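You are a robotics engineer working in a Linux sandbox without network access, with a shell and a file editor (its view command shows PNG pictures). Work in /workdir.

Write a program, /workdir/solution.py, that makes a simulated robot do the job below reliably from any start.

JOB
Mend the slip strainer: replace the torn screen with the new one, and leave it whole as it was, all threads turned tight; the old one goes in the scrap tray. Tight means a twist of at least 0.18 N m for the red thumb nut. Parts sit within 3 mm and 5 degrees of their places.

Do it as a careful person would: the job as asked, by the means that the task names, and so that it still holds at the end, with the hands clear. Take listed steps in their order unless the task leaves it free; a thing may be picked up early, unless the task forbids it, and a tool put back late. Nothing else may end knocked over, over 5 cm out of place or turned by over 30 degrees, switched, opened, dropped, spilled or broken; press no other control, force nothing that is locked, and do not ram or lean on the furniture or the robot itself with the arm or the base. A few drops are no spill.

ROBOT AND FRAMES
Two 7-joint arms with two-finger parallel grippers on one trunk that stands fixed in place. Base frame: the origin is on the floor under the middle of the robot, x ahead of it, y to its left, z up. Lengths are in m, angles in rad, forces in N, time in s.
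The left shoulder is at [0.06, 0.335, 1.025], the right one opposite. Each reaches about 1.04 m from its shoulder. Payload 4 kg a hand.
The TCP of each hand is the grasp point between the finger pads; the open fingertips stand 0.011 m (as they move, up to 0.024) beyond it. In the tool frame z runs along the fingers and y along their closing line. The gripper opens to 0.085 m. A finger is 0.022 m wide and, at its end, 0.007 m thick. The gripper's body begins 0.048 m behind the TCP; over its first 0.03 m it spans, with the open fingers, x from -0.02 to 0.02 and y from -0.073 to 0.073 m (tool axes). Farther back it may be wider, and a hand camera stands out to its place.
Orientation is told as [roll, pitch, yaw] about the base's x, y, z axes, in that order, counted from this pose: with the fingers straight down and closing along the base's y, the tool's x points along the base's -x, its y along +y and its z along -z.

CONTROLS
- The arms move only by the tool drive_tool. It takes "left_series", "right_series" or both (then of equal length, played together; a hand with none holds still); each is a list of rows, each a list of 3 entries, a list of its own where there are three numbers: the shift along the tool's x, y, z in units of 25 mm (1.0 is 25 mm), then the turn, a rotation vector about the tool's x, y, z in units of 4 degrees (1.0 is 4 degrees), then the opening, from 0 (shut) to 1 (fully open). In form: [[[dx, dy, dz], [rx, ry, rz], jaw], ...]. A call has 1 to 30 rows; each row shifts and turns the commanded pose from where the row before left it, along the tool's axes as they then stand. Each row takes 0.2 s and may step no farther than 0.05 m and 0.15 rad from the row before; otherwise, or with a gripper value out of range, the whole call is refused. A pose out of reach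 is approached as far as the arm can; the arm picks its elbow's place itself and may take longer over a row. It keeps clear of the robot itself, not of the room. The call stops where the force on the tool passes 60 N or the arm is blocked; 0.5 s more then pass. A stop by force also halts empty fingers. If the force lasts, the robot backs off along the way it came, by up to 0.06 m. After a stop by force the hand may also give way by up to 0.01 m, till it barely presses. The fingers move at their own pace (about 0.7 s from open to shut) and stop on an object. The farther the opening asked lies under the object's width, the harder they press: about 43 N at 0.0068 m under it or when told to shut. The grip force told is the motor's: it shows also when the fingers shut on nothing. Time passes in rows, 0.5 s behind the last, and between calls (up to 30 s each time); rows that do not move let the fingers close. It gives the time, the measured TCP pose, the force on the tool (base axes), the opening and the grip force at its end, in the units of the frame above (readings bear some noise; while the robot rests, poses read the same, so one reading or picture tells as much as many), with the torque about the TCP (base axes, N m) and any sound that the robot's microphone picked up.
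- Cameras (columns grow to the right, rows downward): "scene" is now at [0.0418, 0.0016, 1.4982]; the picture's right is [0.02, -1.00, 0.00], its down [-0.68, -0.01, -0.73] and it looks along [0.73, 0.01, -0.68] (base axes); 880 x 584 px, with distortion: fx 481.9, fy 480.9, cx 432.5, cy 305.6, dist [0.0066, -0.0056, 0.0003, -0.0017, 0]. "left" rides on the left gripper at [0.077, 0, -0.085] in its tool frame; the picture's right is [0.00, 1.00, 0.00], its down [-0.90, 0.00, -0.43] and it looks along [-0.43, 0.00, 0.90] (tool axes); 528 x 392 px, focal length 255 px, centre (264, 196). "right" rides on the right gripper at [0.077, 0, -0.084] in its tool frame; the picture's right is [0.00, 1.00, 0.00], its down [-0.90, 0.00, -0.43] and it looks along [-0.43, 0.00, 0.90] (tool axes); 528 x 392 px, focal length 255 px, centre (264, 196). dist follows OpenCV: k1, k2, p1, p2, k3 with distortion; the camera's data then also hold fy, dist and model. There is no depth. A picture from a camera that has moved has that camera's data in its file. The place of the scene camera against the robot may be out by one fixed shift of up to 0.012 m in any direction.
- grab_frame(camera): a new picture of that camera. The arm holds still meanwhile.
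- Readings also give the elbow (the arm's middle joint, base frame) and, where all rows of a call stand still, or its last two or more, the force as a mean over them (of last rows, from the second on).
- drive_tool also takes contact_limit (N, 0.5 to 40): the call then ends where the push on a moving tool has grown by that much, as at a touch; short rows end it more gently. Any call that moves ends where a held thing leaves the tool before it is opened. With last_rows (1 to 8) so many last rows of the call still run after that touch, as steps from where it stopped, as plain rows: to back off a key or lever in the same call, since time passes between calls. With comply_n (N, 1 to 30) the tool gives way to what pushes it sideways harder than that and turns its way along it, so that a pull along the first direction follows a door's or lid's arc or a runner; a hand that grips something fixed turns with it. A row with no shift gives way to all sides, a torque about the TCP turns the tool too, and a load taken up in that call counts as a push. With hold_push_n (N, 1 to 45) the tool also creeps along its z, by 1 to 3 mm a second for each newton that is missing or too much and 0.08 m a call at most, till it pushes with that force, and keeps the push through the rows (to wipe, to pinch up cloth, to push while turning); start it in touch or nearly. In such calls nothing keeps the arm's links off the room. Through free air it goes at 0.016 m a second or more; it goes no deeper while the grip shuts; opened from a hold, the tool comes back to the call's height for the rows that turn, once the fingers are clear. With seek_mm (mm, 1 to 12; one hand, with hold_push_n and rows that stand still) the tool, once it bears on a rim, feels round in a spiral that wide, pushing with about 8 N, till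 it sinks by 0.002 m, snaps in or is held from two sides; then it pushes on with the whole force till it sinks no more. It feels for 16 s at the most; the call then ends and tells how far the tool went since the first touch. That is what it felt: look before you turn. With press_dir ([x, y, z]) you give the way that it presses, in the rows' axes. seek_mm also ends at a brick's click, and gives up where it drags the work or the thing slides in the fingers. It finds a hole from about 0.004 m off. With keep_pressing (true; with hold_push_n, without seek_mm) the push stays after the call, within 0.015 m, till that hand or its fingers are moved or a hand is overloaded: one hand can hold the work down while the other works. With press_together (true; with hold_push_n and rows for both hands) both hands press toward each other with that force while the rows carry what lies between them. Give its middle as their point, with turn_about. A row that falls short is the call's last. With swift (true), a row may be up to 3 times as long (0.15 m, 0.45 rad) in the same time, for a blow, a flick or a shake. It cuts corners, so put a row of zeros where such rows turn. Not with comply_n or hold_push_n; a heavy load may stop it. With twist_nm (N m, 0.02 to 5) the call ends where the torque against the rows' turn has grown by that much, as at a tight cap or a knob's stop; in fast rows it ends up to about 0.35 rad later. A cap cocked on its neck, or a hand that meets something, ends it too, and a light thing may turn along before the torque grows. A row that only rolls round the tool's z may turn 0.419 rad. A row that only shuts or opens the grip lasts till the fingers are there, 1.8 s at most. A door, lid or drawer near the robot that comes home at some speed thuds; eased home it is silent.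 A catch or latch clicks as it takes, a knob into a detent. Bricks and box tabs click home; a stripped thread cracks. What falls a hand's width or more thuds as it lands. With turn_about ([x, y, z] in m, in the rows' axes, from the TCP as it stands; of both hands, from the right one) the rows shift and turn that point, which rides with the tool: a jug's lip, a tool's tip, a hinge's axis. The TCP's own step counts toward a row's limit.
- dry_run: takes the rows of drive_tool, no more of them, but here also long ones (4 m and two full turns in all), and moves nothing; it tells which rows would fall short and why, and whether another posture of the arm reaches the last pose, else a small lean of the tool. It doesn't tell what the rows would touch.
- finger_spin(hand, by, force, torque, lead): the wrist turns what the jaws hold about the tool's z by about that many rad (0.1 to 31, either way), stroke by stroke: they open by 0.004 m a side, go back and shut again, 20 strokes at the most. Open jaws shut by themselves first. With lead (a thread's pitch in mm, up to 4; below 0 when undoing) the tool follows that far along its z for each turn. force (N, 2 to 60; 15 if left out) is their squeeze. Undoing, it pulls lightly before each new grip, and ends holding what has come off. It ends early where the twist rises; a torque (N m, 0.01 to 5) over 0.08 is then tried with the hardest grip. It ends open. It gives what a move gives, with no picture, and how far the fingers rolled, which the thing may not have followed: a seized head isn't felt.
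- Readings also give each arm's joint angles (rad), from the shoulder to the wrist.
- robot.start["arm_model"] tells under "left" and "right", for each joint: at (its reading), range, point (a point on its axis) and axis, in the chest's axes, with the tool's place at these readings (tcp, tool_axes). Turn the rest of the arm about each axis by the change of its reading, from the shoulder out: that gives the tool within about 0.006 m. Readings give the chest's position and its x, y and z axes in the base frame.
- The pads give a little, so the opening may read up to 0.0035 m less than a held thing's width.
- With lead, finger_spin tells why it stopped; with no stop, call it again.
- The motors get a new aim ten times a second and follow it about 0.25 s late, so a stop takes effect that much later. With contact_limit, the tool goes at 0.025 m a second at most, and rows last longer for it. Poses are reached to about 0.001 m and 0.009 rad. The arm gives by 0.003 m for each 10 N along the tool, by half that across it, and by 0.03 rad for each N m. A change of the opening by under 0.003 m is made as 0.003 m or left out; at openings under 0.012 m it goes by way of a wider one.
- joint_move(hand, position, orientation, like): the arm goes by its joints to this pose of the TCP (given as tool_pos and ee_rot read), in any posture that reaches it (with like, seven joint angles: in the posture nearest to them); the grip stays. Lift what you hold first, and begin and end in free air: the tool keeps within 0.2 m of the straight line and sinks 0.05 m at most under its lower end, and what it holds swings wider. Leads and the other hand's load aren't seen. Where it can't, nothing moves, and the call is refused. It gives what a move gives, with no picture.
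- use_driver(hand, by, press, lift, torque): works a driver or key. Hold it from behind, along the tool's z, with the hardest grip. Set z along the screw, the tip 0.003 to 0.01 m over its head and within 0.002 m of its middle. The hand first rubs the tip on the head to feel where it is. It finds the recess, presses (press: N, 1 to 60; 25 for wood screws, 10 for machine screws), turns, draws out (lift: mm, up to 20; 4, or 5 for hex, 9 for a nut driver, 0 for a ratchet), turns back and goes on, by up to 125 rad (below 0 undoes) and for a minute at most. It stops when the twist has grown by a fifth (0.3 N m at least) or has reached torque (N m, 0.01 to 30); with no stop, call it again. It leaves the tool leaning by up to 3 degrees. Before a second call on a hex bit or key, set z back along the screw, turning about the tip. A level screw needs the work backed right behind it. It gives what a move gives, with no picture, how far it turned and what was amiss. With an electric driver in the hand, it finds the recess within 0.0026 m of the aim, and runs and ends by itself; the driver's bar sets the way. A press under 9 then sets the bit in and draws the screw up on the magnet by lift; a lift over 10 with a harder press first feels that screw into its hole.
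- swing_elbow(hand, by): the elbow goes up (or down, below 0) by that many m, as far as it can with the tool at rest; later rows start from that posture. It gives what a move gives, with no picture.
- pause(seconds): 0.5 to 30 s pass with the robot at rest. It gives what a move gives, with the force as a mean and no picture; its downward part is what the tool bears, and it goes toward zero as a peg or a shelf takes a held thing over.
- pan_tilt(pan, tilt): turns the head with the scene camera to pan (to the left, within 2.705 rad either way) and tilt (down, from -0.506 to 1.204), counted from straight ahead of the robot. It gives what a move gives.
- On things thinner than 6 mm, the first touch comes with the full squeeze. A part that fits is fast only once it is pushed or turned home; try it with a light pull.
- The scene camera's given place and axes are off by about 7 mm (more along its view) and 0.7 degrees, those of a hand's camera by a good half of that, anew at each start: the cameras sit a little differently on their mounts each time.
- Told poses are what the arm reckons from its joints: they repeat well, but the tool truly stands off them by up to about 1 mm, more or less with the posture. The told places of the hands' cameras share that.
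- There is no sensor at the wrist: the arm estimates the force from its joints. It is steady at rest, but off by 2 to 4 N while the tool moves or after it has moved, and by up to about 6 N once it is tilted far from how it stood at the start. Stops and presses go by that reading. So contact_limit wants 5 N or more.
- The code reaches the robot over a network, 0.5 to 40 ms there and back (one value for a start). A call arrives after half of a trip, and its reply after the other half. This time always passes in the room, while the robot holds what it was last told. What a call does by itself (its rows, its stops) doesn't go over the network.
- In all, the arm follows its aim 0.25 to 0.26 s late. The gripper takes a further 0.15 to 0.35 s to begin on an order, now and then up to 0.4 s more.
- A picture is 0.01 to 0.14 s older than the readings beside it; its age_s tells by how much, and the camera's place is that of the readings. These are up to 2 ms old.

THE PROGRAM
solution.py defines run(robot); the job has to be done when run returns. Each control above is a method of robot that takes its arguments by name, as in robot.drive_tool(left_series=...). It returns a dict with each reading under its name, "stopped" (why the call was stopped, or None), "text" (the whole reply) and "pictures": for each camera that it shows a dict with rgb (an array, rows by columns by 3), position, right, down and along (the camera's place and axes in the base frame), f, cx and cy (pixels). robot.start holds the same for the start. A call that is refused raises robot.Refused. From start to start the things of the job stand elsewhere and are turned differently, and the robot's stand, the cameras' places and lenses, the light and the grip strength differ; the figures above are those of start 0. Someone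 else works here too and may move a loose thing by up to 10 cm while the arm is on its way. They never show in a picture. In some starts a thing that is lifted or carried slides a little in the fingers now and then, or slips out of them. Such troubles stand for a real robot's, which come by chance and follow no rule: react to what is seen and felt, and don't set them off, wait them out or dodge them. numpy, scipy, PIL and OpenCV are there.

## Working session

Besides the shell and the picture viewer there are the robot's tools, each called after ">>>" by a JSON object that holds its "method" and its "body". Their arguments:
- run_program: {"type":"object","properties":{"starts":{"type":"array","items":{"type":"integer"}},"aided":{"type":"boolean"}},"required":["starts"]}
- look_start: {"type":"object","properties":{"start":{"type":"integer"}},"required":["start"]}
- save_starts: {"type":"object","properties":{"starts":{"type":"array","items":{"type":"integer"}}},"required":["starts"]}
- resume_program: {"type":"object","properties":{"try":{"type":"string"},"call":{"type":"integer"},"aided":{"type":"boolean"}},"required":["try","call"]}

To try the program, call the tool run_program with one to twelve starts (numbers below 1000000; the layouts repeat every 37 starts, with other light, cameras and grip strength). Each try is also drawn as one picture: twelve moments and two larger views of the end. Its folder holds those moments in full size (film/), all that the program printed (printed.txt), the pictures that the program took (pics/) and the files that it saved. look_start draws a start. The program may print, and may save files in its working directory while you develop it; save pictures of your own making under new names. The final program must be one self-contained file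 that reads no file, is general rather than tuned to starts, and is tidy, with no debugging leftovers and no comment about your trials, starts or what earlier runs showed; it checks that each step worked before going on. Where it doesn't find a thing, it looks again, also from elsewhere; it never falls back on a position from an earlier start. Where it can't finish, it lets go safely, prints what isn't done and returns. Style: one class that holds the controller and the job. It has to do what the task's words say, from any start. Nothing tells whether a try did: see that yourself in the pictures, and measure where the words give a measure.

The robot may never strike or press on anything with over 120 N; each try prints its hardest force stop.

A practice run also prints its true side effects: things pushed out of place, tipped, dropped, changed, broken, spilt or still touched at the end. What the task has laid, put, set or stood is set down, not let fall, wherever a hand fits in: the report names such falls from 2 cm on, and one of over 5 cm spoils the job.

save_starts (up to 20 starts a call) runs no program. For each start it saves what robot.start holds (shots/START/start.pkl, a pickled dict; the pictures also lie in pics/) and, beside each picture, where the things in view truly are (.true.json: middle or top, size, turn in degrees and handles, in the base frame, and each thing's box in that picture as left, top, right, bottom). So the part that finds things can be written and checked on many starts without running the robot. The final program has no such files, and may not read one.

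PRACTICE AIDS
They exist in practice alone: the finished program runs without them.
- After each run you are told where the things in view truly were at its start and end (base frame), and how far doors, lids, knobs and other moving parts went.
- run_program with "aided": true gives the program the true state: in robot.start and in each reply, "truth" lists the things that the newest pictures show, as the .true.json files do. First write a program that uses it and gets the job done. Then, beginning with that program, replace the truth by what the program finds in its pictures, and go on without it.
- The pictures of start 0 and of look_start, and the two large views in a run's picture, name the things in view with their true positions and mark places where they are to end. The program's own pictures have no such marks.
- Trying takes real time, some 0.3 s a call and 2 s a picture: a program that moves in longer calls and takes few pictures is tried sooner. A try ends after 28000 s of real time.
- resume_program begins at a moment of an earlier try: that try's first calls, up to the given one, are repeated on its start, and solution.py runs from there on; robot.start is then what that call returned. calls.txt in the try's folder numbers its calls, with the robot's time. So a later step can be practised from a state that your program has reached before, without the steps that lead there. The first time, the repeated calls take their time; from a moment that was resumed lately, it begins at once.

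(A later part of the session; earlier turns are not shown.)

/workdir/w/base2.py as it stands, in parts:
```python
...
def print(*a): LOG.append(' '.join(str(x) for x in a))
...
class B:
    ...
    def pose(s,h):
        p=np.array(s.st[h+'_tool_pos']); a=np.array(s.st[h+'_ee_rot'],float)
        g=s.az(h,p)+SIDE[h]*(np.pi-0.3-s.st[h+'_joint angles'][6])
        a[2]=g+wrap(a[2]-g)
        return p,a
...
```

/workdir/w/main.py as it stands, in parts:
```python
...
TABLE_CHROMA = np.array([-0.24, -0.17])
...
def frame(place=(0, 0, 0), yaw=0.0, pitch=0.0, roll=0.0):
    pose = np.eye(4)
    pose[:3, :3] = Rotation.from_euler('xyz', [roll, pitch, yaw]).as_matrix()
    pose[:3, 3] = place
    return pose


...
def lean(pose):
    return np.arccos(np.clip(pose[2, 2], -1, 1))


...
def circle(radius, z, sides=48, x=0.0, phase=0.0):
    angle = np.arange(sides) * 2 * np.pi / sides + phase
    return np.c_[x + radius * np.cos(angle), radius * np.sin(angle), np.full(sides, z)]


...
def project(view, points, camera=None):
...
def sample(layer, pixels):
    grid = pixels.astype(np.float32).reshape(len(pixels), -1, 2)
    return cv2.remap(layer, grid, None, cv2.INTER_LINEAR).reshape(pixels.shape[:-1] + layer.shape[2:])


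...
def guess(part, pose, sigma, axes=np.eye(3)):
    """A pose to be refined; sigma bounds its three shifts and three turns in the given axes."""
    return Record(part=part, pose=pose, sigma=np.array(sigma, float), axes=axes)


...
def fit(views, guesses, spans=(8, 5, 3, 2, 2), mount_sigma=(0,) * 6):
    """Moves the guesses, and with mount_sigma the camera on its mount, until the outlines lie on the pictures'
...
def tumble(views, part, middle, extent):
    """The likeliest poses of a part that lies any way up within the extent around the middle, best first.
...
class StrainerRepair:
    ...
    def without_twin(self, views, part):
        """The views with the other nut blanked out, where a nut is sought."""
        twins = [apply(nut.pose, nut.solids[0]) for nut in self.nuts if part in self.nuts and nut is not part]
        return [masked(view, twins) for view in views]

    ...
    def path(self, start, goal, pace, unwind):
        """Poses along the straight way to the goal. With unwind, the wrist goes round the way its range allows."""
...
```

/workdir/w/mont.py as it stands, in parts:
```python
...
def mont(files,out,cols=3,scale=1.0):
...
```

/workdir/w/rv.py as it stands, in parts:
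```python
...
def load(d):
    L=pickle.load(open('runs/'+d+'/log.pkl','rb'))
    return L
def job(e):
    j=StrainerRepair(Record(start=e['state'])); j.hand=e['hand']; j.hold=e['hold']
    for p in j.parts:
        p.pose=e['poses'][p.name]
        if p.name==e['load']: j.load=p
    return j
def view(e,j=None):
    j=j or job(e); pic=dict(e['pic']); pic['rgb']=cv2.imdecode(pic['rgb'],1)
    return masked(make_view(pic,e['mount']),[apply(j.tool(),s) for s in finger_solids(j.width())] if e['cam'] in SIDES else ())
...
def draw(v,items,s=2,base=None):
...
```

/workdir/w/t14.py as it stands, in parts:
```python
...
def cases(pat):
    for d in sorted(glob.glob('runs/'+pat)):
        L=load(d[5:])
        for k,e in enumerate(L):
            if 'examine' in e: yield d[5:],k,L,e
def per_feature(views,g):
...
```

```bash
cd /workdir; cat w/t14.py w/t15.py; python3 w/t14.py '020_*' 2>&1 | cut -c1-200 | head -150
```

```text
import glob,time
from rv import *
def cases(pat):
    for d in sorted(glob.glob('runs/'+pat)):
        L=load(d[5:])
        for k,e in enumerate(L):
            if 'examine' in e: yield d[5:],k,L,e
def per_feature(views,g):
    out=[]
    for line in g.part.features:
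        f=t=0
        for v in views:
            p,n=outline(v,g.pose,line)
            if len(p):
                o,w=find_edges(v,project(v,apply(g.pose,p)),n,line.colour,2); f+=(w*(abs(o)<1.3)).sum(); t+=len(p)
        out.append('%.2f'%(f/t) if t else '-')
    return ' '.join(out)
def truth_of(es,part,pose):
    name={'first thumb nut':'red thumb','second thumb nut':'red thumb'}.get(part.name,part.name)
    off={'brush bridge':-0.015}.get(part.name,0); mine=apply(pose,[0,0,off])
    ts=[t for e in es for t in e['truth'] or [] if t['name'].startswith(name)]
    if not ts: return None,None
    t=min(ts,key=lambda t:np.linalg.norm(np.array(t['centre'])-mine)); return np.linalg.norm(np.array(t['centre'])-mine)*1000,t['tilt']
if __name__=='__main__':
  ims=[]; only=[int(a) for a in sys.argv[2:]]
  for n,(d,k,L,e) in enumerate(cases(sys.argv[1])):
    if only and n not in only: continue
    x=e['examine']; j=job(e); part=next(p for p in j.parts if p.name==x['part']); es=L[k-x['count']+1:k+1]; views=[view(a) for a in es]
    g=j.recognise(views,part,x['place'],x['extent'])
    if g:
        err,tilt=truth_of(es,part,g.pose)
        print(n,d,k,part.name[:6],x['extent'],'seen %.2f agr %.2f lean %.0f | err %s tilt %s |'%(g.seen,g.agreement,np.degrees(lean(g.pose)),err and round(err,1),tilt),per_feature(views,g)[:30])
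    else: print(n,d,k,part.name[:6],x['extent'],'none')
    if only: ims+=[draw(v,[(part,g.pose)] if g else [],1) for v in views]
  if ims: mont(ims,'w/a.png',3)
from t14 import *
ims=[]
for n,(d,k,L,e) in enumerate(cases(sys.argv[1])):
    if str(n) not in sys.argv[2:]: continue
    x=e['examine']; j=job(e); part=next(p for p in j.parts if p.name==x['part']); es=L[k-x['count']+1:k+1]; views=[view(a) for a in es]
    best=j.recognise(views,part,x['place'],x['extent'])
    print(n,best.seen,best.agreement,per_feature(views,best),truth_of(es,part,best.pose))
    for v in views:
        c=project(v,best.pose[:3,3][None])[0].astype(int); s=5; r=32
        a=draw(v,[(part,best.pose)],s); b=draw(v,[],s); y=draw(v,[],s,base=np.dstack([v.maps['yellow'],v.maps['wood'],v.maps['red']])*255)
        sl=(slice(max(c[1]-r,0)*s,(c[1]+r)*s),slice(max(c[0]-r,0)*s,(c[0]+r)*s))
        ims+=[a[sl],b[sl],y[sl]]
mont(ims,'w/a.png',6)
0 020_start1002 35 brush  0.17 seen 0.35 agr 0.72 lean 82 | err 1.4 tilt 82 | 0.19 0.61 0.46 0.24 0.00 0.56 
1 020_start1002 38 brush  0.03 seen 0.40 agr 0.77 lean 77 | err 11.3 tilt 82 | 0.63 0.35 0.13 0.04 0.00 0.04 
2 020_start1002 74 torn s 0.17 seen 0.94 agr 1.00 lean 0 | err 1.1 tilt 0 | 0.98 0.80 1.00 0.97
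3 020_start1002 77 torn s 0.03 seen 0.89 agr 1.00 lean 0 | err 1.1 tilt 0 | 0.96 0.67 0.99 0.89
4 020_start1002 104 brush  0.17 seen 0.62 agr 0.95 lean 1 | err 1.8 tilt 0 | 0.79 0.75 0.32 - 0.00 0.67 0.0
5 020_start1002 107 brush  0.03 seen 0.63 agr 0.97 lean 0 | err 1.6 tilt 0 | 0.78 0.81 0.36 - 0.00 0.76 0.0
6 020_start1002 139 first  0.17 seen 0.83 agr 0.99 lean 176 | err 0.7 tilt 180 | 0.89 - - 0.55 1.00
7 020_start1002 142 first  0.03 seen 0.94 agr 1.00 lean 178 | err 1.0 tilt 180 | 0.96 - - 0.88 0.98
8 020_start1019 16 first  0.17 none
9 020_start1019 19 first  0.17 none
10 020_start1019 22 first  0.17 none
11 020_start1019 25 first  0.03 none
12 020_start1019 28 first  0.17 none
13 020_start1019 31 first  0.17 none
14 020_start1019 34 first  0.17 none
15 020_start1019 37 first  0.17 seen 0.33 agr 0.98 lean 36 | err 405.5 tilt 0 | 0.31 0.43 0.22 - -
16 020_start1019 40 first  0.03 none
17 020_start1019 43 first  0.17 none
18 020_start1019 46 first  0.17 none
19 020_start1026 16 first  0.17 none
20 020_start1026 19 first  0.17 seen 0.35 agr 0.99 lean 61 | err 89.9 tilt 0 | 0.00 0.84 0.33 - -
21 020_start1026 22 first  0.03 none
22 020_start1026 25 first  0.17 none
23 020_start1026 28 first  0.17 none
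24 020_start1026 31 first  0.17 none
25 020_start1026 34 first  0.03 none
26 020_start1026 37 first  0.17 seen 0.34 agr 0.97 lean 78 | err 467.2 tilt 0 | 0.32 0.46 0.13 - -
27 020_start1026 40 first  0.03 none
28 020_start1026 48 second 0.17 seen 0.89 agr 1.00 lean 0 | err 0.7 tilt 0 | 0.77 0.96 1.00 - -
29 020_start1026 51 second 0.03 seen 0.92 agr 1.00 lean 0 | err 0.8 tilt 0 | 0.84 0.98 1.00 - -
30 020_start1026 58 brush  0.17 seen 0.80 agr 0.99 lean 0 | err 0.5 tilt 0 | 0.88 0.82 0.48 - 0.96 0.99 0.8
31 020_start1026 61 brush  0.03 seen 0.81 agr 0.99 lean 0 | err 0.3 tilt 0 | 0.88 0.84 0.52 - 0.97 0.96 0.9
32 020_start1026 65 first  0.17 seen 0.34 agr 0.97 lean 95 | err 534.8 tilt 0 | 0.32 0.50 0.09 - -
33 020_start1026 68 first  0.03 none
34 020_start1026 71 first  0.17 seen 0.44 agr 0.95 lean 51 | err 532.0 tilt 0 | 0.25 0.74 0.36 - -
35 020_start1026 74 first  0.17 none
36 020_start1026 77 first  0.17 none
37 020_start1026 80 first  0.17 none
38 020_start1026 83 first  0.17 none
39 020_start1026 86 first  0.17 none
40 020_start1026 89 first  0.17 none
41 020_start1026 92 first  0.17 none
42 020_start1027 36 brush  0.17 seen 0.26 agr 0.71 lean 82 | err 1.0 tilt 83 | 0.22 0.39 0.27 0.29 0.00 0.50 
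43 020_start1027 39 brush  0.03 none
44 020_start1027 42 brush  0.17 seen 0.17 agr 0.71 lean 76 | err 86.9 tilt 83 | 0.12 0.05 0.22 0.03 - 0.32 0.1
45 020_start1027 45 brush  0.17 none
46 020_start1027 48 brush  0.17 none
47 020_start1027 51 brush  0.17 none
48 020_start1027 54 brush  0.17 none
49 020_start1027 57 brush  0.17 none
50 020_start1027 60 brush  0.17 none
51 020_start1027 63 brush  0.17 none
52 020_start1028 17 first  0.17 seen 0.75 agr 0.99 lean 19 | err 4.9 tilt 159 | 0.63 0.93 0.65 - -
53 020_start1028 20 first  0.03 seen 0.70 agr 1.00 lean 0 | err 4.1 tilt 159 | 0.72 0.82 0.27 - -
54 020_start1028 28 second 0.17 seen 0.95 agr 1.00 lean 0 | err 0.8 tilt 0 | 0.93 0.96 1.00 - -
55 020_start1028 31 second 0.03 seen 0.84 agr 1.00 lean 0 | err 1.0 tilt 0 | 0.71 0.94 1.00 - -
56 020_start1028 45 first  0.17 none
57 020_start1028 48 first  0.17 seen 0.68 agr 0.99 lean 0 | err 0.7 tilt 180 | 0.45 0.77 0.96 - -
58 020_start1028 51 first  0.03 seen 0.88 agr 1.00 lean 177 | err 1.2 tilt 180 | 0.84 - - 0.93 0.96
59 020_start1029 16 first  0.17 seen 0.77 agr 0.99 lean 91 | err 1.7 tilt 90 | 0.91 1.00 0.33 0.68 0.37
60 020_start1029 19 first  0.03 seen 0.75 agr 1.00 lean 89 | err 1.4 tilt 90 | 0.85 0.86 0.37 0.56 0.41
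61 020_start1029 37 brush  0.17 none
62 020_start1029 40 brush  0.17 none
63 020_start1029 43 brush  0.17 none
64 020_start1029 46 brush  0.17 seen 0.33 agr 0.70 lean 128 | err 8.6 tilt 110 | 0.50 0.27 0.15 0.12 0.00 0.40 
65 020_start1029 49 brush  0.17 seen 0.35 agr 0.73 lean 96 | err 8.4 tilt 110 | 0.58 0.22 0.12 0.14 0.00 0.22 
66 020_start1029 52 brush  0.03 none
67 020_start1029 55 brush  0.17 none
68 020_start1029 58 brush  0.17 none
69 020_start1029 61 brush  0.17 none
70 020_start1029 64 brush  0.17 none
71 020_start1030 16 first  0.17 none
72 020_start1030 19 first  0.17 none
73 020_start1030 22 first  0.17 none
74 020_start1030 25 first  0.17 none
75 020_start1030 28 first  0.17 none
76 020_start1030 31 first  0.17 none
77 020_start1030 34 first  0.17 none
78 020_start1030 37 first  0.17 none
79 020_start1030 40 first  0.17 none
80 020_start1031 16 first  0.17 none
81 020_start1031 19 first  0.17 none
82 020_start1031 22 first  0.17 none
83 020_start1031 25 first  0.03 none
84 020_start1031 28 first  0.17 none
85 020_start1031 31 first  0.17 none
86 020_start1031 34 first  0.17 none
87 020_start1031 37 first  0.17 none
88 020_start1031 40 first  0.17 none
89 020_start1031 43 first  0.17 seen 0.46 agr 0.97 lean 59 | err 373.0 tilt 0 | 0.36 0.72 0.25 - -
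90 020_start1031 46 first  0.03 seen 0.39 agr 0.95 lean 39 | err 391.8 tilt 0 | 0.35 0.55 0.09 - -
91 020_start1031 64 brush  0.17 seen 0.80 agr 0.99 lean 7 | err 0.5 tilt 7 | 0.85 0.79 0.54 - 0.91 0.98 0.9
92 020_start1031 67 brush  0.03 seen 0.83 agr 0.99 lean 7 | err 0.6 tilt 7 | 0.91 0.81 0.56 - 1.00 0.92 0.8
93 020_start1031 80 first  0.17 seen 0.39 agr 0.94 lean 56 | err 386.4 tilt 0 | 0.26 0.69 0.19 - -
94 020_start1031 83 first  0.03 seen 0.37 agr 0.98 lean 42 | err 387.7 tilt 0 | 0.37 0.48 0.12 - -
95 020_start1031 86 first  0.17 seen 0.36 agr 0.96 lean 49 | err 387.1 tilt 0 | 0.37 0.49 0.13 - -
96 020_start1031 89 first  0.03 seen 0.37 agr 0.98 lean 43 | err 388.7 tilt 0 | 0.36 0.47 0.12 - -
97 020_start1031 93 first  0.17 seen 0.40 agr 0.96 lean 49 | err 386.6 tilt 0 | 0.40 0.58 0.08 - -
98 020_start1031 96 first  0.03 seen 0.38 agr 0.99 lean 40 | err 388.5 tilt 0 | 0.38 0.49 0.10 - -
99 020_start1031 100 first  0.17 seen 0.38 agr 0.96 lean 53 | err 386.7 tilt 0 | 0.39 0.47 0.19 - -
100 020_start1031 103 first  0.03 seen 0.37 agr 0.98 lean 41 | err 388.1 tilt 0 | 0.38 0.45 0.10 - -
101 020_start1031 106 first  0.17 seen 0.38 agr 0.98 lean 44 | err 387.9 tilt 0 | 0.35 0.58 0.07 - -
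102 020_start1031 109 first  0.03 seen 0.37 agr 0.99 lean 41 | err 388.5 tilt 0 | 0.38 0.46 0.10 - -
103 020_start1031 112 first  0.17 seen 0.36 agr 0.95 lean 48 | err 386.8 tilt 0 | 0.37 0.44 0.22 - -
104 020_start1031 115 first  0.03 seen 0.36 agr 0.98 lean 41 | err 388.1 tilt 0 | 0.38 0.43 0.13 - -
105 020_start1031 118 first  0.17 seen 0.37 agr 0.96 lean 43 | err 388.0 tilt 0 | 0.36 0.53 0.12 - -
106 020_start1031 121 first  0.03 seen 0.37 agr 0.97 lean 40 | err 388.4 tilt 0 | 0.37 0.47 0.10 - -
107 020_start1031 124 first  0.17 seen 0.41 agr 0.96 lean 52 | err 386.8 tilt 0 | 0.38 0.53 0.27 - -
108 020_start1031 127 first  0.03 seen 0.36 agr 0.98 lean 40 | err 388.5 tilt 0 | 0.38 0.45 0.04 - -
109 020_start1031 130 first  0.17 seen 0.36 agr 0.96 lean 45 | err 387.5 tilt 0 | 0.37 0.48 0.13 - -
110 020_start1031 133 first  0.03 seen 0.36 agr 0.97 lean 39 | err 388.9 tilt 0 | 0.37 0.46 0.06 - -
111 020_start1031 137 first  0.17 seen 0.38 agr 0.96 lean 46 | err 387.7 tilt 0 | 0.38 0.48 0.24 - -
112 020_start1031 140 first  0.03 seen 0.38 agr 0.97 lean 39 | err 388.3 tilt 0 | 0.39 0.50 0.04 - -
113 020_start1031 143 first  0.17 seen 0.36 agr 0.97 lean 43 | err 388.1 tilt 0 | 0.36 0.51 0.14 - -
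114 020_start1031 146 first  0.03 seen 0.38 agr 0.98 lean 42 | err 388.3 tilt 0 | 0.36 0.49 0.13 - -
115 020_start1031 149 first  0.17 seen 0.37 agr 0.94 lean 47 | err 387.8 tilt 0 | 0.38 0.45 0.22 - -
116 020_start1031 152 first  0.03 seen 0.37 agr 0.98 lean 39 | err 388.2 tilt 0 | 0.36 0.50 0.06 - -
117 020_start1031 155 first  0.17 seen 0.37 agr 0.97 lean 49 | err 379.4 tilt 0 | 0.35 0.53 0.12 - -
118 020_start1031 158 first  0.03 seen 0.38 agr 0.96 lean 37 | err 388.7 tilt 0 | 0.35 0.55 0.06 - -
119 020_start1031 161 first  0.17 seen 0.42 agr 0.95 lean 56 | err 386.0 tilt 0 | 0.30 0.72 0.18 - -
120 020_start1031 164 first  0.03 seen 0.37 agr 0.97 lean 41 | err 388.5 tilt 0 | 0.38 0.44 0.15 - -
121 020_start1031 167 first  0.17 seen 0.37 agr 0.96 lean 52 | err 387.2 tilt 0 | 0.31 0.55 0.20 - -
122 020_start1031 170 first  0.03 seen 0.38 agr 0.98 lean 43 | err 388.3 tilt 0 | 0.38 0.50 0.09 - -
123 020_start1031 173 first  0.17 seen 0.38 agr 0.97 lean 43 | err 388.3 tilt 0 | 0.36 0.54 0.15 - -
124 020_start1031 176 first  0.03 seen 0.36 agr 0.98 lean 41 | err 388.3 tilt 0 | 0.38 0.44 0.11 - -
125 020_start1031 179 first  0.17 seen 0.38 agr 0.97 lean 44 | err 387.7 tilt 0 | 0.37 0.52 0.14 - -
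126 020_start1031 182 first  0.03 seen 0.39 agr 0.96 lean 37 | err 388.7 tilt 0 | 0.38 0.53 0.06 - -
127 020_start1031 185 first  0.17 seen 0.35 agr 0.96 lean 47 | err 387.3 tilt 0 | 0.38 0.43 0.15 - -
128 020_start1031 188 first  0.03 seen 0.37 agr 0.95 lean 39 | err 388.2 tilt 0 | 0.33 0.54 0.05 - -
129 020_start1031 191 first  0.17 seen 0.39 agr 0.97 lean 45 | err 387.7 tilt 0 | 0.39 0.51 0.18 - -
130 020_start1031 194 first  0.03 seen 0.40 agr 0.99 lean 40 | err 388.2 tilt 0 | 0.39 0.50 0.15 - -
131 020_start1031 197 first  0.17 seen 0.37 agr 0.97 lean 46 | err 387.8 tilt 0 | 0.40 0.45 0.19 - -
132 020_start1031 200 first  0.03 seen 0.37 agr 0.98 lean 39 | err 387.9 tilt 0 | 0.37 0.48 0.08 - -
133 020_start1031 203 first  0.17 seen 0.37 agr 0.98 lean 48 | err 387.7 tilt 0 | 0.39 0.44 0.23 - -
134 020_start1031 206 first  0.03 seen 0.38 agr 0.97 lean 38 | err 388.2 tilt 0 | 0.36 0.52 0.07 - -
135 020_start1031 209 first  0.17 seen 0.38 agr 0.96 lean 48 | err 387.4 tilt 0 | 0.39 0.53 0.10 - -
136 020_start1031 212 first  0.03 seen 0.36 agr 0.97 lean 38 | err 388.0 tilt 0 | 0.36 0.48 0.05 - -
137 020_start1031 215 first  0.17 seen 0.35 agr 0.97 lean 37 | err 389.2 tilt 0 | 0.29 0.51 0.21 - -
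138 020_start1031 218 first  0.03 seen 0.37 agr 0.98 lean 39 | err 388.5 tilt 0 | 0.38 0.49 0.05 - -
139 020_start1031 221 first  0.17 seen 0.39 agr 0.94 lean 57 | err 386.2 tilt 0 | 0.26 0.70 0.18 - -
140 020_start1031 224 first  0.03 seen 0.36 agr 0.97 lean 39 | err 388.4 tilt 0 | 0.38 0.45 0.07 - -
141 020_start1031 227 first  0.17 seen 0.36 agr 0.96 lean 46 | err 387.4 tilt 0 | 0.38 0.46 0.14 - -
142 020_start1031 230 first  0.03 seen 0.37 agr 0.99 lean 38 | err 388.1 tilt 0 | 0.37 0.49 0.04 - -
143 020_start1031 233 first  0.17 seen 0.37 agr 0.94 lean 48 | err 387.7 tilt 0 | 0.37 0.43 0.24 - -
144 020_start1031 236 first  0.03 seen 0.38 agr 0.98 lean 42 | err 387.9 tilt 0 | 0.35 0.51 0.12 - -
145 020_start1031 239 first  0.17 seen 0.40 agr 0.97 lean 55 | err 386.4 tilt 0 | 0.30 0.68 0.18 - -
146 020_start1031 242 first  0.03 seen 0.37 agr 0.97 lean 42 | err 387.8 tilt 0 | 0.36 0.49 0.07 - -
147 020_start1031 245 first  0.17 seen 0.37 agr 0.96 lean 43 | err 387.9 tilt 0 | 0.36 0.50 0.16 - -
148 020_start1031 248 first  0.03 seen 0.36 agr 0.98 lean 36 | err 389.1 tilt 0 | 0.35 0.48 0.04 - -
149 020_start1031 251 first  0.17 seen 0.37 agr 0.97 lean 50 | err 387.5 tilt 0 | 0.38 0.44 0.21 - -
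```

```bash
cd /workdir; python3 - <<'E'
import sys; sys.path.insert(0,'w')
from t14 import *
for n,(d,k,L,e) in enumerate(cases('020_*')):
    if d[-4:] in('1032','1034') and 'nut' in e['examine']['part']: print(n,d,k,e['examine'])
E
python3 w/t15.py '020_start1028' 0 1 5
```

```text
155 020_start1032 16 {'part': 'first thumb nut', 'place': array([ 0.5595, -0.1303,  0.78  ]), 'extent': 0.17, 'count': 3}
156 020_start1032 19 {'part': 'first thumb nut', 'place': array([0.6136, 0.013 , 0.7504]), 'extent': 0.03, 'count': 3}
165 020_start1032 144 {'part': 'first thumb nut', 'place': array([ 0.5682, -0.1502,  0.78  ]), 'extent': 0.17, 'count': 3}
166 020_start1032 147 {'part': 'first thumb nut', 'place': array([ 0.5697, -0.1514,  0.7538]), 'extent': 0.03, 'count': 3}
176 020_start1034 26 {'part': 'second thumb nut', 'place': array([0.633 , 0.0139, 0.78  ]), 'extent': 0.17, 'count': 3}
177 020_start1034 29 {'part': 'second thumb nut', 'place': array([0.6 , 0.05, 0.78]), 'extent': 0.17, 'count': 3}
178 020_start1034 32 {'part': 'second thumb nut', 'place': array([ 0.6   , -0.1214,  0.7527]), 'extent': 0.03, 'count': 3}
183 020_start1034 95 {'part': 'second thumb nut', 'place': array([ 0.5975, -0.1227,  0.78  ]), 'extent': 0.17, 'count': 3}
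184 020_start1034 98 {'part': 'second thumb nut', 'place': array([ 0.6 , -0.2 ,  0.78]), 'extent': 0.17, 'count': 3}
185 020_start1034 101 {'part': 'second thumb nut', 'place': array([0.6 , 0.05, 0.78]), 'extent': 0.17, 'count': 3}
186 020_start1034 104 {'part': 'second thumb nut', 'place': array([ 0.8 , -0.2 ,  0.78]), 'extent': 0.17, 'count': 3}
187 020_start1034 107 {'part': 'second thumb nut', 'place': array([0.8 , 0.05, 0.78]), 'extent': 0.17, 'count': 3}
188 020_start1034 110 {'part': 'second thumb nut', 'place': array([ 0.6 , -0.42,  0.78]), 'extent': 0.17, 'count': 3}
189 020_start1034 113 {'part': 'second thumb nut', 'place': array([ 0.8 , -0.42,  0.78]), 'extent': 0.17, 'count': 3}
190 020_start1034 116 {'part': 'second thumb nut', 'place': array([0.6 , 0.3 , 0.78]), 'extent': 0.17, 'count': 3}
191 020_start1034 119 {'part': 'second thumb nut', 'place': array([0.8 , 0.3 , 0.78]), 'extent': 0.17, 'count': 3}
0 0.7516341 0.99446416 0.63 0.93 0.65 - - (np.float64(4.877966972277977), 159)
1 0.70306814 0.99618083 0.72 0.82 0.27 - - (np.float64(4.062119568972898), 159)
5 0.6780027 0.99384105 0.45 0.77 0.96 - - (np.float64(0.6626423666585936), 180)
```

View /workdir/w/a.png

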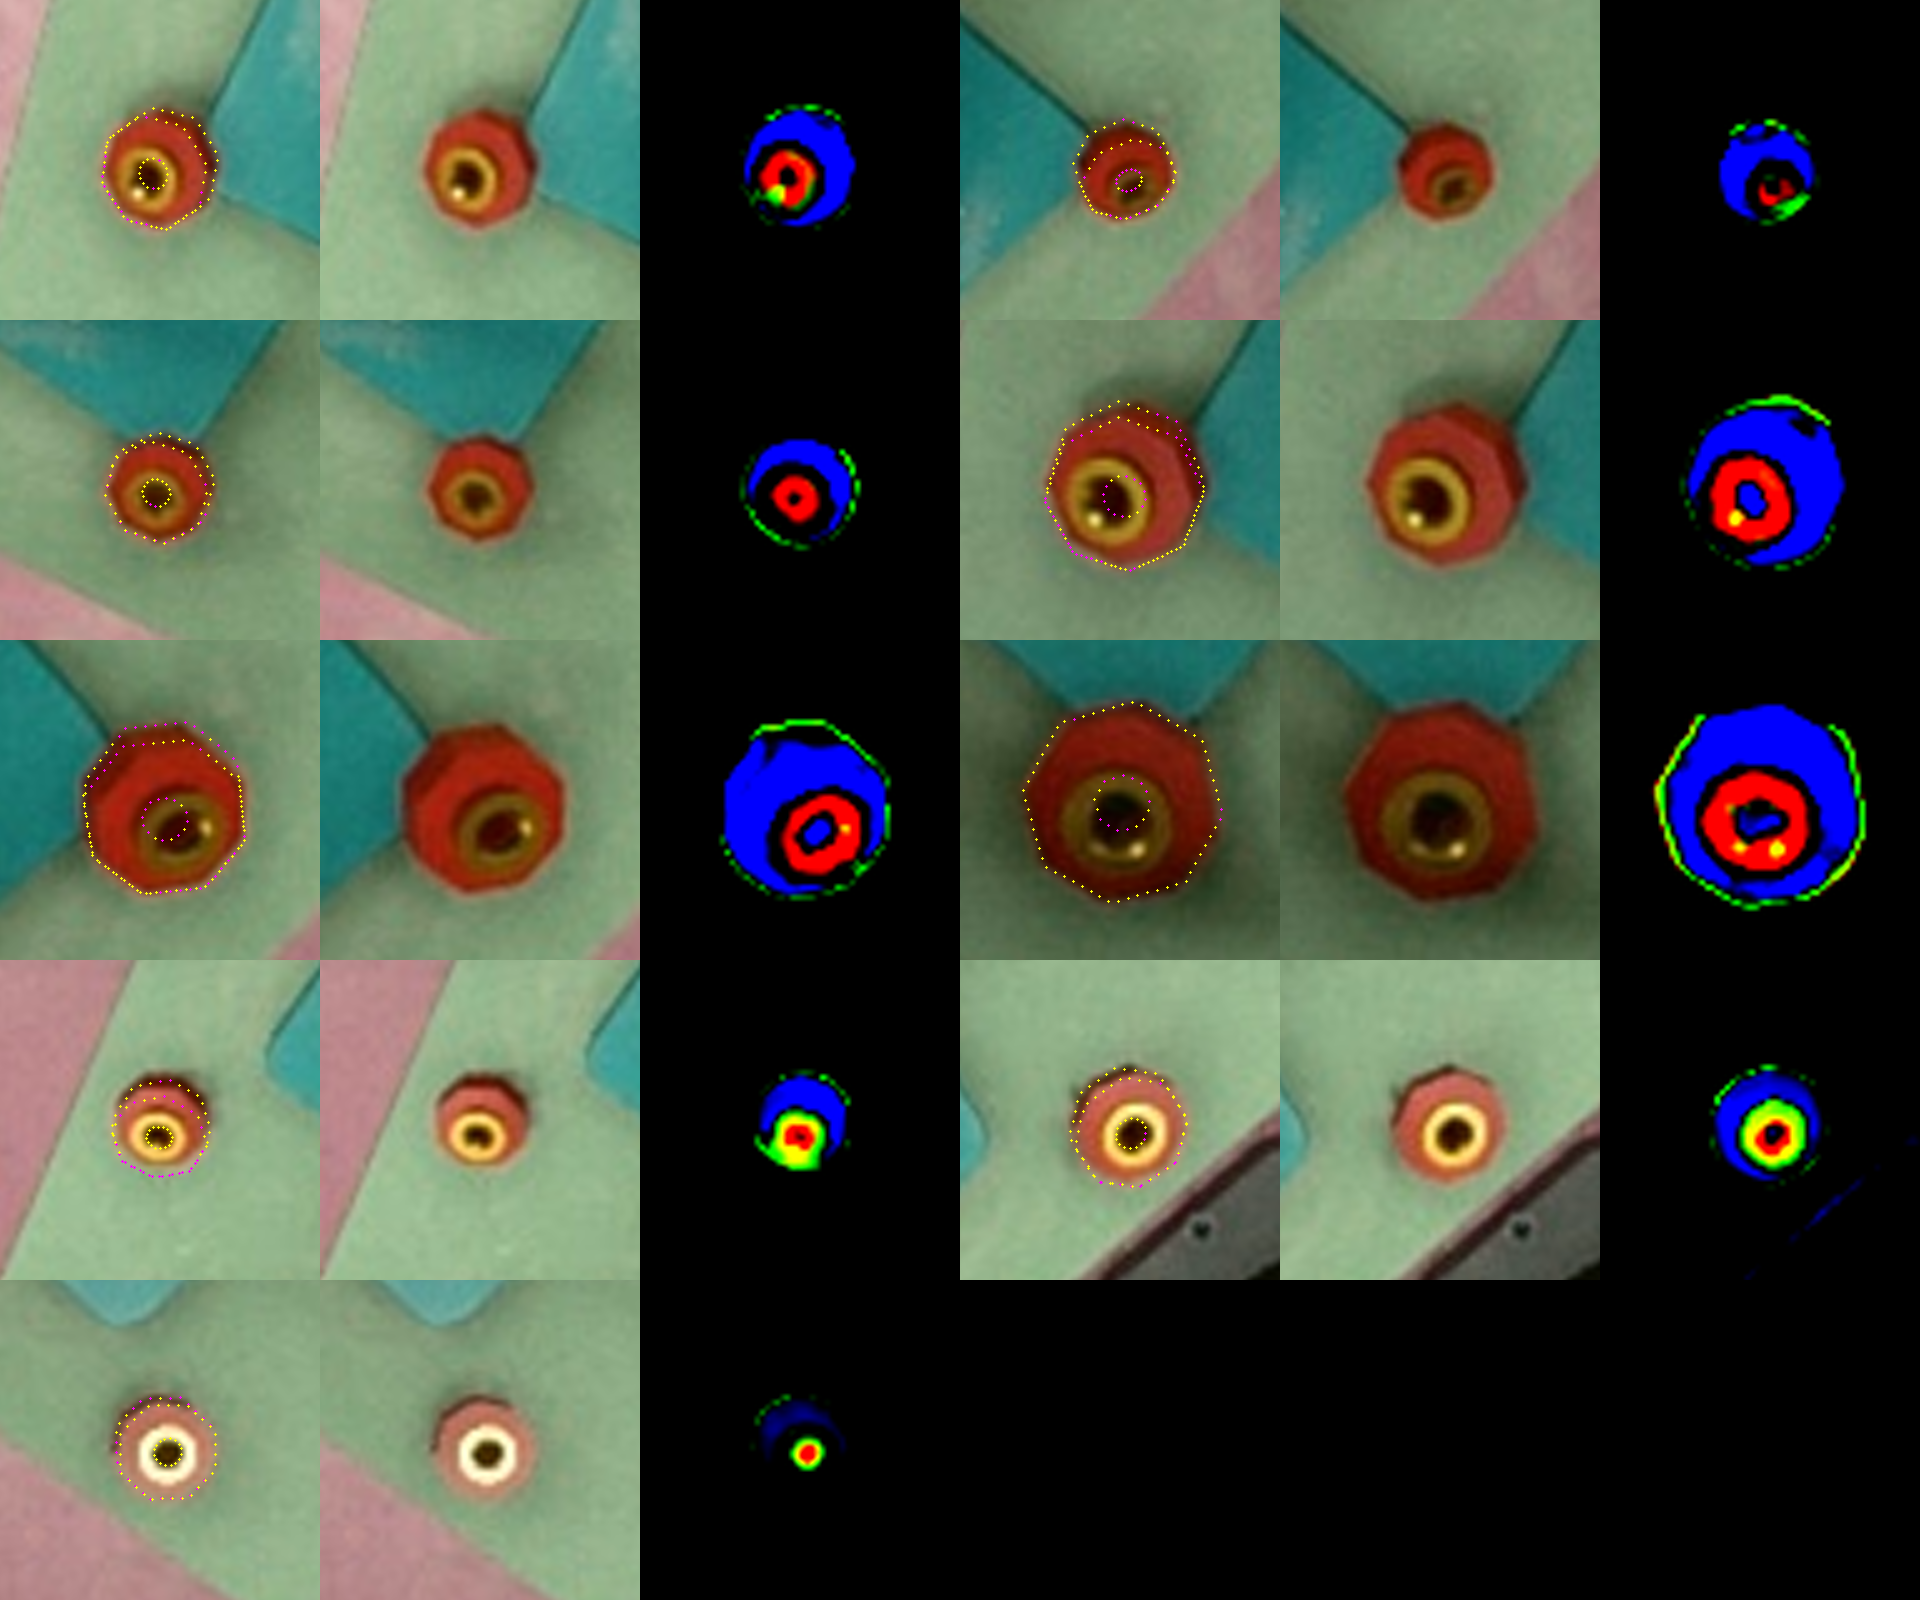

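```bash
cd /workdir; cat > w/t18.py <<'E'
from t14 import *
ims=[]
for d,ks in (('020_start1034',(93,94,95,30,31,32)),('020_start1028',(43,44,45,46,47,48)),('020_start1032',(17,18,19,142,143,144))):
    L=load(d)
    for k in ks:
        e=L[k]; v=view(e); part=[p for p in job(e).parts if p.name==L[k+(2-ks.index(k)%3)]['examine']['part']][0]
        ts=[t for t in e['truth'] if t['name'].startswith('red thumb') and t['tilt']>100]
        if not ts: ims+=[np.zeros((10,10,3),np.uint8)]*2; continue
        P=np.array(ts[0]['centre']); c=project(v,P[None])[0].astype(int); s=4; r=30
        sl=(slice(max(c[1]-r,0)*s,(c[1]+r)*s),slice(max(c[0]-r,0)*s,(c[0]+r)*s))
        ims+=[draw(v,[],s)[sl],draw(v,[],s,base=np.dstack([v.maps['yellow'],v.maps['wood'],v.maps['red']])*255)[sl]]
        im=cv2.GaussianBlur(v.image,(0,0),0.7); lg=np.log(im+8); ch=np.dstack([lg[...,0]-lg[...,1],lg[...,2]-lg[...,1]])
        cast=np.median(ch[v.maps['table']>0.9],axis=0)-TABLE_CHROMA; ch=ch-cast
        def st(px):
            a=np.median(sample(ch.astype(np.float32),px),axis=0); return 'hue %4.0f str %.2f rgb %s'%(np.degrees(np.arctan2(a[1],a[0])),np.hypot(*a),np.median(sample(im,px),axis=0).round())
        fl=ch[(ch[...,0]>0.15)&(ch[...,1]>-0.02)&(im.max(axis=2)>70)]
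        print(d,k,'knob',st(project(v,P+circle(0.0115,0.0026,16))),'| collar',st(project(v,P+circle(0.0063,0.008,16))),'| floor',len(fl) and np.percentile(np.degrees(np.arctan2(fl[:,1],fl[:,0])),[10,50,90]).round(),len(fl) and np.percentile(np.hypot(*fl.T),[10,50,90]).round(2))
mont(ims,'w/a.png',6)
E
python3 w/t18.py
```

```text
020_start1034 93 knob hue  -16 str 0.60 rgb [164.  93.  72.] | collar hue  -68 str 0.62 rgb [208. 168.  92.] | floor [18. 21. 24.] [0.25 0.33 0.37]
020_start1034 94 knob hue  -15 str 0.61 rgb [168.  89.  66.] | collar hue  -68 str 0.57 rgb [213. 171.  97.] | floor [16. 21. 23.] [0.26 0.31 0.36]
020_start1034 95 knob hue  -20 str 0.61 rgb [141.  79.  63.] | collar hue  -69 str 0.66 rgb [201. 157.  82.] | floor [17. 21. 23.] [0.24 0.31 0.35]
020_start1034 30 knob hue   -7 str 0.65 rgb [189.  99.  79.] | collar hue  -76 str 0.79 rgb [225. 178.  76.] | floor [18. 22. 25.] [0.28 0.33 0.4 ]
020_start1034 31 knob hue  -13 str 0.95 rgb [168.  61.  41.] | collar hue  -78 str 1.03 rgb [195. 151.  49.] | floor [13. 18. 21.] [0.27 0.31 0.39]
020_start1034 32 knob hue   -9 str 0.85 rgb [140.  55.  49.] | collar hue  -78 str 1.01 rgb [199. 160.  55.] | floor [13. 20. 22.] [0.25 0.3  0.37]
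020_start1028 43 knob hue  -24 str 0.58 rgb [185. 103.  70.] | collar hue  -73 str 0.55 rgb [235. 190.  97.] | floor [16. 23. 27.] [0.26 0.35 0.43]
020_start1028 44 knob hue  -26 str 0.76 rgb [153.  69.  39.] | collar hue  -72 str 0.86 rgb [179. 125.  46.] | floor [ 8. 22. 25.] [0.3  0.34 0.47]
020_start1028 45 knob hue  -30 str 0.63 rgb [161.  84.  55.] | collar hue  -74 str 0.57 rgb [232. 187.  95.] | floor [15. 22. 25.] [0.24 0.31 0.4 ]
020_start1028 46 knob hue  -27 str 0.58 rgb [191. 105.  75.] | collar hue  -71 str 0.60 rgb [228. 181.  86.] | floor [16. 23. 27.] [0.26 0.34 0.43]
020_start1028 47 knob hue  -22 str 0.57 rgb [189. 104.  72.] | collar hue  -75 str 0.54 rgb [236. 190.  97.] | floor [13. 21. 24.] [0.29 0.33 0.43]
020_start1028 48 knob hue  -17 str 0.32 rgb [183. 129. 103.] | collar hue  -78 str 0.11 rgb [240. 225. 178.] | floor [16. 23. 25.] [0.26 0.32 0.41]
020_start1032 17 knob hue  -18 str 1.03 rgb [132.  48.  26.] | collar hue  -73 str 1.14 rgb [121.  74.  19.] | floor [16. 20. 21.] [0.3  0.34 0.44]
020_start1032 18 knob hue  -27 str 1.47 rgb [128.  32.  13.] | collar hue  -67 str 1.31 rgb [98. 57.  8.] | floor [15. 21. 23.] [0.32 0.36 0.46]
020_start1032 19 knob hue  -29 str 1.53 rgb [105.  21.   6.] | collar hue  -71 str 1.36 rgb [85. 53.  6.] | floor [14. 17. 21.] [0.33 0.41 0.5 ]
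020_start1032 142 knob hue  -25 str 0.60 rgb [153.  87.  58.] | collar hue  -71 str 0.64 rgb [211. 172.  90.] | floor [15. 20. 21.] [0.26 0.34 0.41]
020_start1032 143 knob hue  -24 str 0.73 rgb [144.  72.  50.] | collar hue  -70 str 0.76 rgb [190. 141.  64.] | floor [14. 20. 22.] [0.3  0.34 0.43]
020_start1032 144 knob hue  -26 str 0.76 rgb [118.  56.  36.] | collar hue  -72 str 0.83 rgb [167. 129.  52.] | floor [17. 21. 23.] [0.28 0.34 0.42]
```

View /workdir/w/a.png

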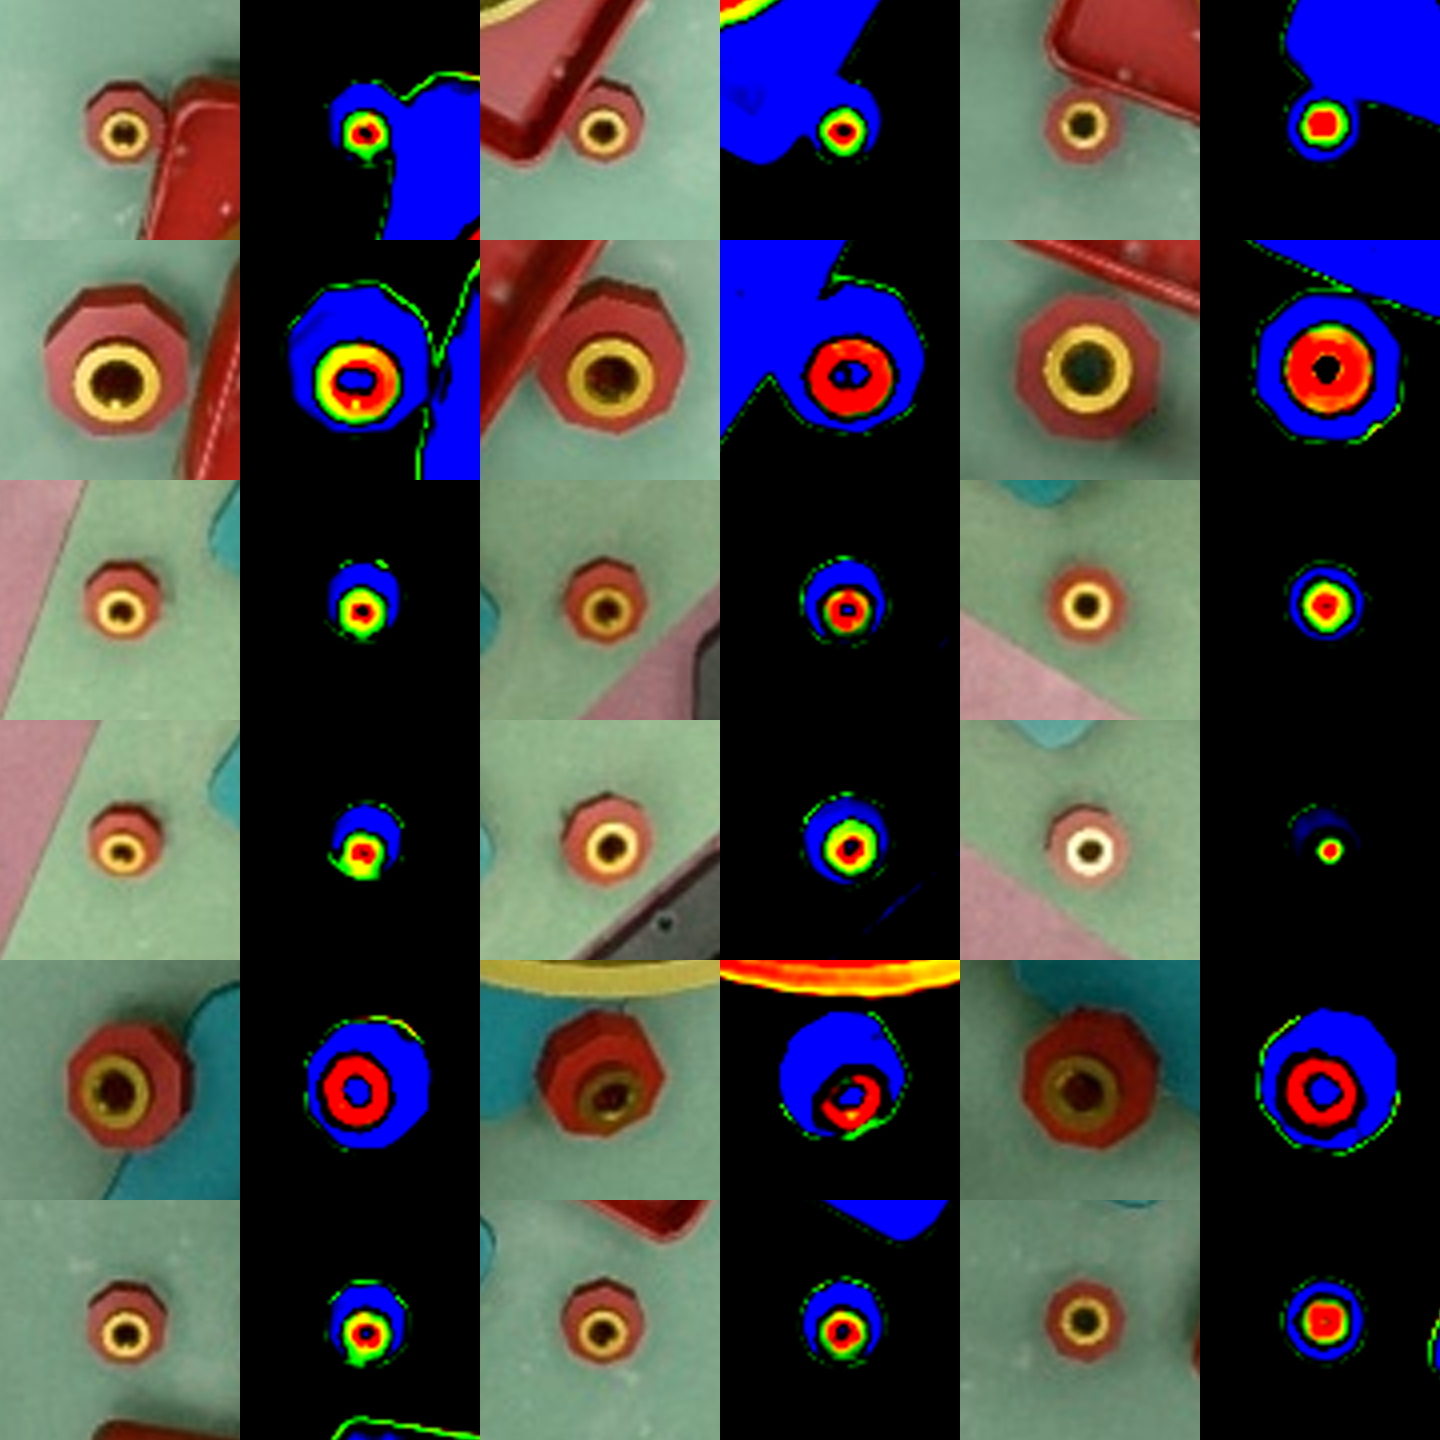

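```bash
cd /workdir; cat > w/t19.py <<'E'
from t14 import *
for d,k in (('020_start1034',95),('020_start1034',32),('020_start1028',45),('020_start1028',48),('020_start1028',20),('020_start1032',19),('020_start1032',144)):
    L=load(d); e=L[k]; x=e['examine']; j=job(e); part=next(p for p in j.parts if p.name==x['part']); es=L[k-2:k+1]
    views=j.without_twin([view(a) for a in es],part)
    t=[t for t in e['truth'] if t['name'].startswith('red thumb') and t['tilt']>100][0]; P=np.array(t['centre'])
    print(d,k,'truth',P,t['tilt'],'place',x['place'],x['extent'],'twin',[n.pose[:3,3] for n in j.nuts if n is not part])
    poses=tumble(views,part,x['place'],x['extent'])
    for p in poses[:14]:
        dd=np.linalg.norm(p[:3,3]-P)*1000
        if dd<25:
            s='   d %.0f lean %.0f'%(dd,np.degrees(lean(p)))
            for spans in ((8,6,4,3,2,2),(4,3,2,2)):
                g=guess(part,p,[0.005]*3+[0.15]*3); fit(views,[g],spans)
                s+=' -> d %.1f lean %.0f seen %.2f agr %.2f'%(np.linalg.norm(g.pose[:3,3]-P)*1000,np.degrees(lean(g.pose)),g.seen,g.agreement)
            print(s)
    g=guess(part,frame(P,0,0,np.pi),[0.005]*3+[0.15]*3); fit(views,[g],(4,3,2,2)); print('   from truth: d %.1f lean %.0f seen %.2f agr %.2f'%(np.linalg.norm(g.pose[:3,3]-P)*1000,np.degrees(lean(g.pose)),g.seen,g.agreement),per_feature(views,g))
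E
python3 w/t19.py
```

```text
020_start1034 95 truth [ 0.602 -0.123  0.748] 180 place [ 0.5975 -0.1227  0.78  ] 0.17 twin [array([0.5793, 0.2904, 0.748 ])]
   from truth: d 0.4 lean 179 seen 0.79 agr 0.98 0.58 - - 0.96 1.00
020_start1034 32 truth [ 0.599 -0.123  0.748] 180 place [ 0.6    -0.1214  0.7527] 0.03 twin [array([0.5793, 0.2904, 0.748 ])]
   d 6 lean 62 -> d 5.2 lean 67 seen 0.44 agr 0.87 -> d 5.3 lean 67 seen 0.44 agr 0.87
   d 9 lean 76 -> d 5.6 lean 67 seen 0.41 agr 0.89 -> d 10.0 lean 82 seen 0.29 agr 0.64
   d 7 lean 69 -> d 5.9 lean 71 seen 0.36 agr 0.76 -> d 4.7 lean 72 seen 0.36 agr 0.86
   d 7 lean 70 -> d 5.9 lean 71 seen 0.38 agr 0.77 -> d 4.7 lean 72 seen 0.35 agr 0.86
   d 16 lean 53 -> d 9.8 lean 61 seen 0.35 agr 0.72 -> d 14.3 lean 55 seen 0.15 agr 0.37
   d 11 lean 75 -> d 6.1 lean 71 seen 0.37 agr 0.76 -> d 9.8 lean 83 seen 0.27 agr 0.57
   from truth: d 1.3 lean 179 seen 0.88 agr 0.99 0.89 - - 0.82 0.94
020_start1028 45 truth [ 0.557 -0.05   0.748] 180 place [ 0.5668 -0.0222  0.78  ] 0.17 twin [array([0.5761, 0.2096, 0.748 ])]
   from truth: d 0.8 lean 180 seen 0.84 agr 0.99 0.67 - - 1.00 1.00
020_start1028 48 truth [ 0.557 -0.05   0.748] 180 place [0.6  0.05 0.78] 0.17 twin [array([0.5761, 0.2096, 0.748 ])]
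   from truth: d 0.7 lean 180 seen 0.65 agr 0.99 0.47 - - 0.68 0.98
020_start1028 20 truth [ 0.569 -0.021  0.752] 159 place [ 0.5681 -0.0218  0.7522] 0.03 twin [array([0.6658, 0.1558, 0.876 ])]
   d 2 lean 161 -> d 1.1 lean 162 seen 0.77 agr 1.00 -> d 1.1 lean 162 seen 0.78 agr 1.00
   d 2 lean 160 -> d 1.1 lean 162 seen 0.78 agr 1.00 -> d 1.1 lean 162 seen 0.78 agr 1.00
   d 2 lean 157 -> d 1.2 lean 161 seen 0.77 agr 1.00 -> d 1.2 lean 162 seen 0.77 agr 1.00
   d 1 lean 154 -> d 1.1 lean 161 seen 0.78 agr 1.00 -> d 1.1 lean 161 seen 0.78 agr 1.00
   d 2 lean 151 -> d 1.2 lean 160 seen 0.77 agr 1.00 -> d 1.2 lean 160 seen 0.78 agr 1.00
   d 3 lean 154 -> d 1.3 lean 161 seen 0.77 agr 1.00 -> d 1.2 lean 161 seen 0.78 agr 1.00
   from truth: d 1.4 lean 166 seen 0.71 agr 1.00 0.63 - - 0.69 0.98
020_start1032 19 truth [0.611 0.014 0.753] 157 place [0.6136 0.013  0.7504] 0.03 twin [array([0.6848, 0.0225, 0.876 ])]
   d 1 lean 160 -> d 1.0 lean 158 seen 0.82 agr 1.00 -> d 1.0 lean 159 seen 0.81 agr 1.00
   d 1 lean 163 -> d 1.0 lean 159 seen 0.80 agr 1.00 -> d 1.0 lean 160 seen 0.81 agr 1.00
   d 1 lean 153 -> d 0.9 lean 158 seen 0.81 agr 1.00 -> d 0.9 lean 158 seen 0.81 agr 1.00
   d 2 lean 162 -> d 1.0 lean 159 seen 0.80 agr 1.00 -> d 1.0 lean 160 seen 0.80 agr 1.00
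   d 2 lean 156 -> d 1.0 lean 158 seen 0.82 agr 1.00 -> d 1.0 lean 158 seen 0.82 agr 1.00
   d 2 lean 158 -> d 1.0 lean 158 seen 0.81 agr 1.00 -> d 1.0 lean 158 seen 0.82 agr 1.00
   from truth: d 1.0 lean 163 seen 0.78 agr 1.00 0.85 - - 0.57 0.94
020_start1032 144 truth [ 0.569 -0.153  0.748] 180 place [ 0.5682 -0.1502  0.78  ] 0.17 twin [array([0.6847, 0.0237, 0.8751])]
   from truth: d 0.7 lean 179 seen 0.90 agr 0.99 0.79 - - 1.00 1.00
```

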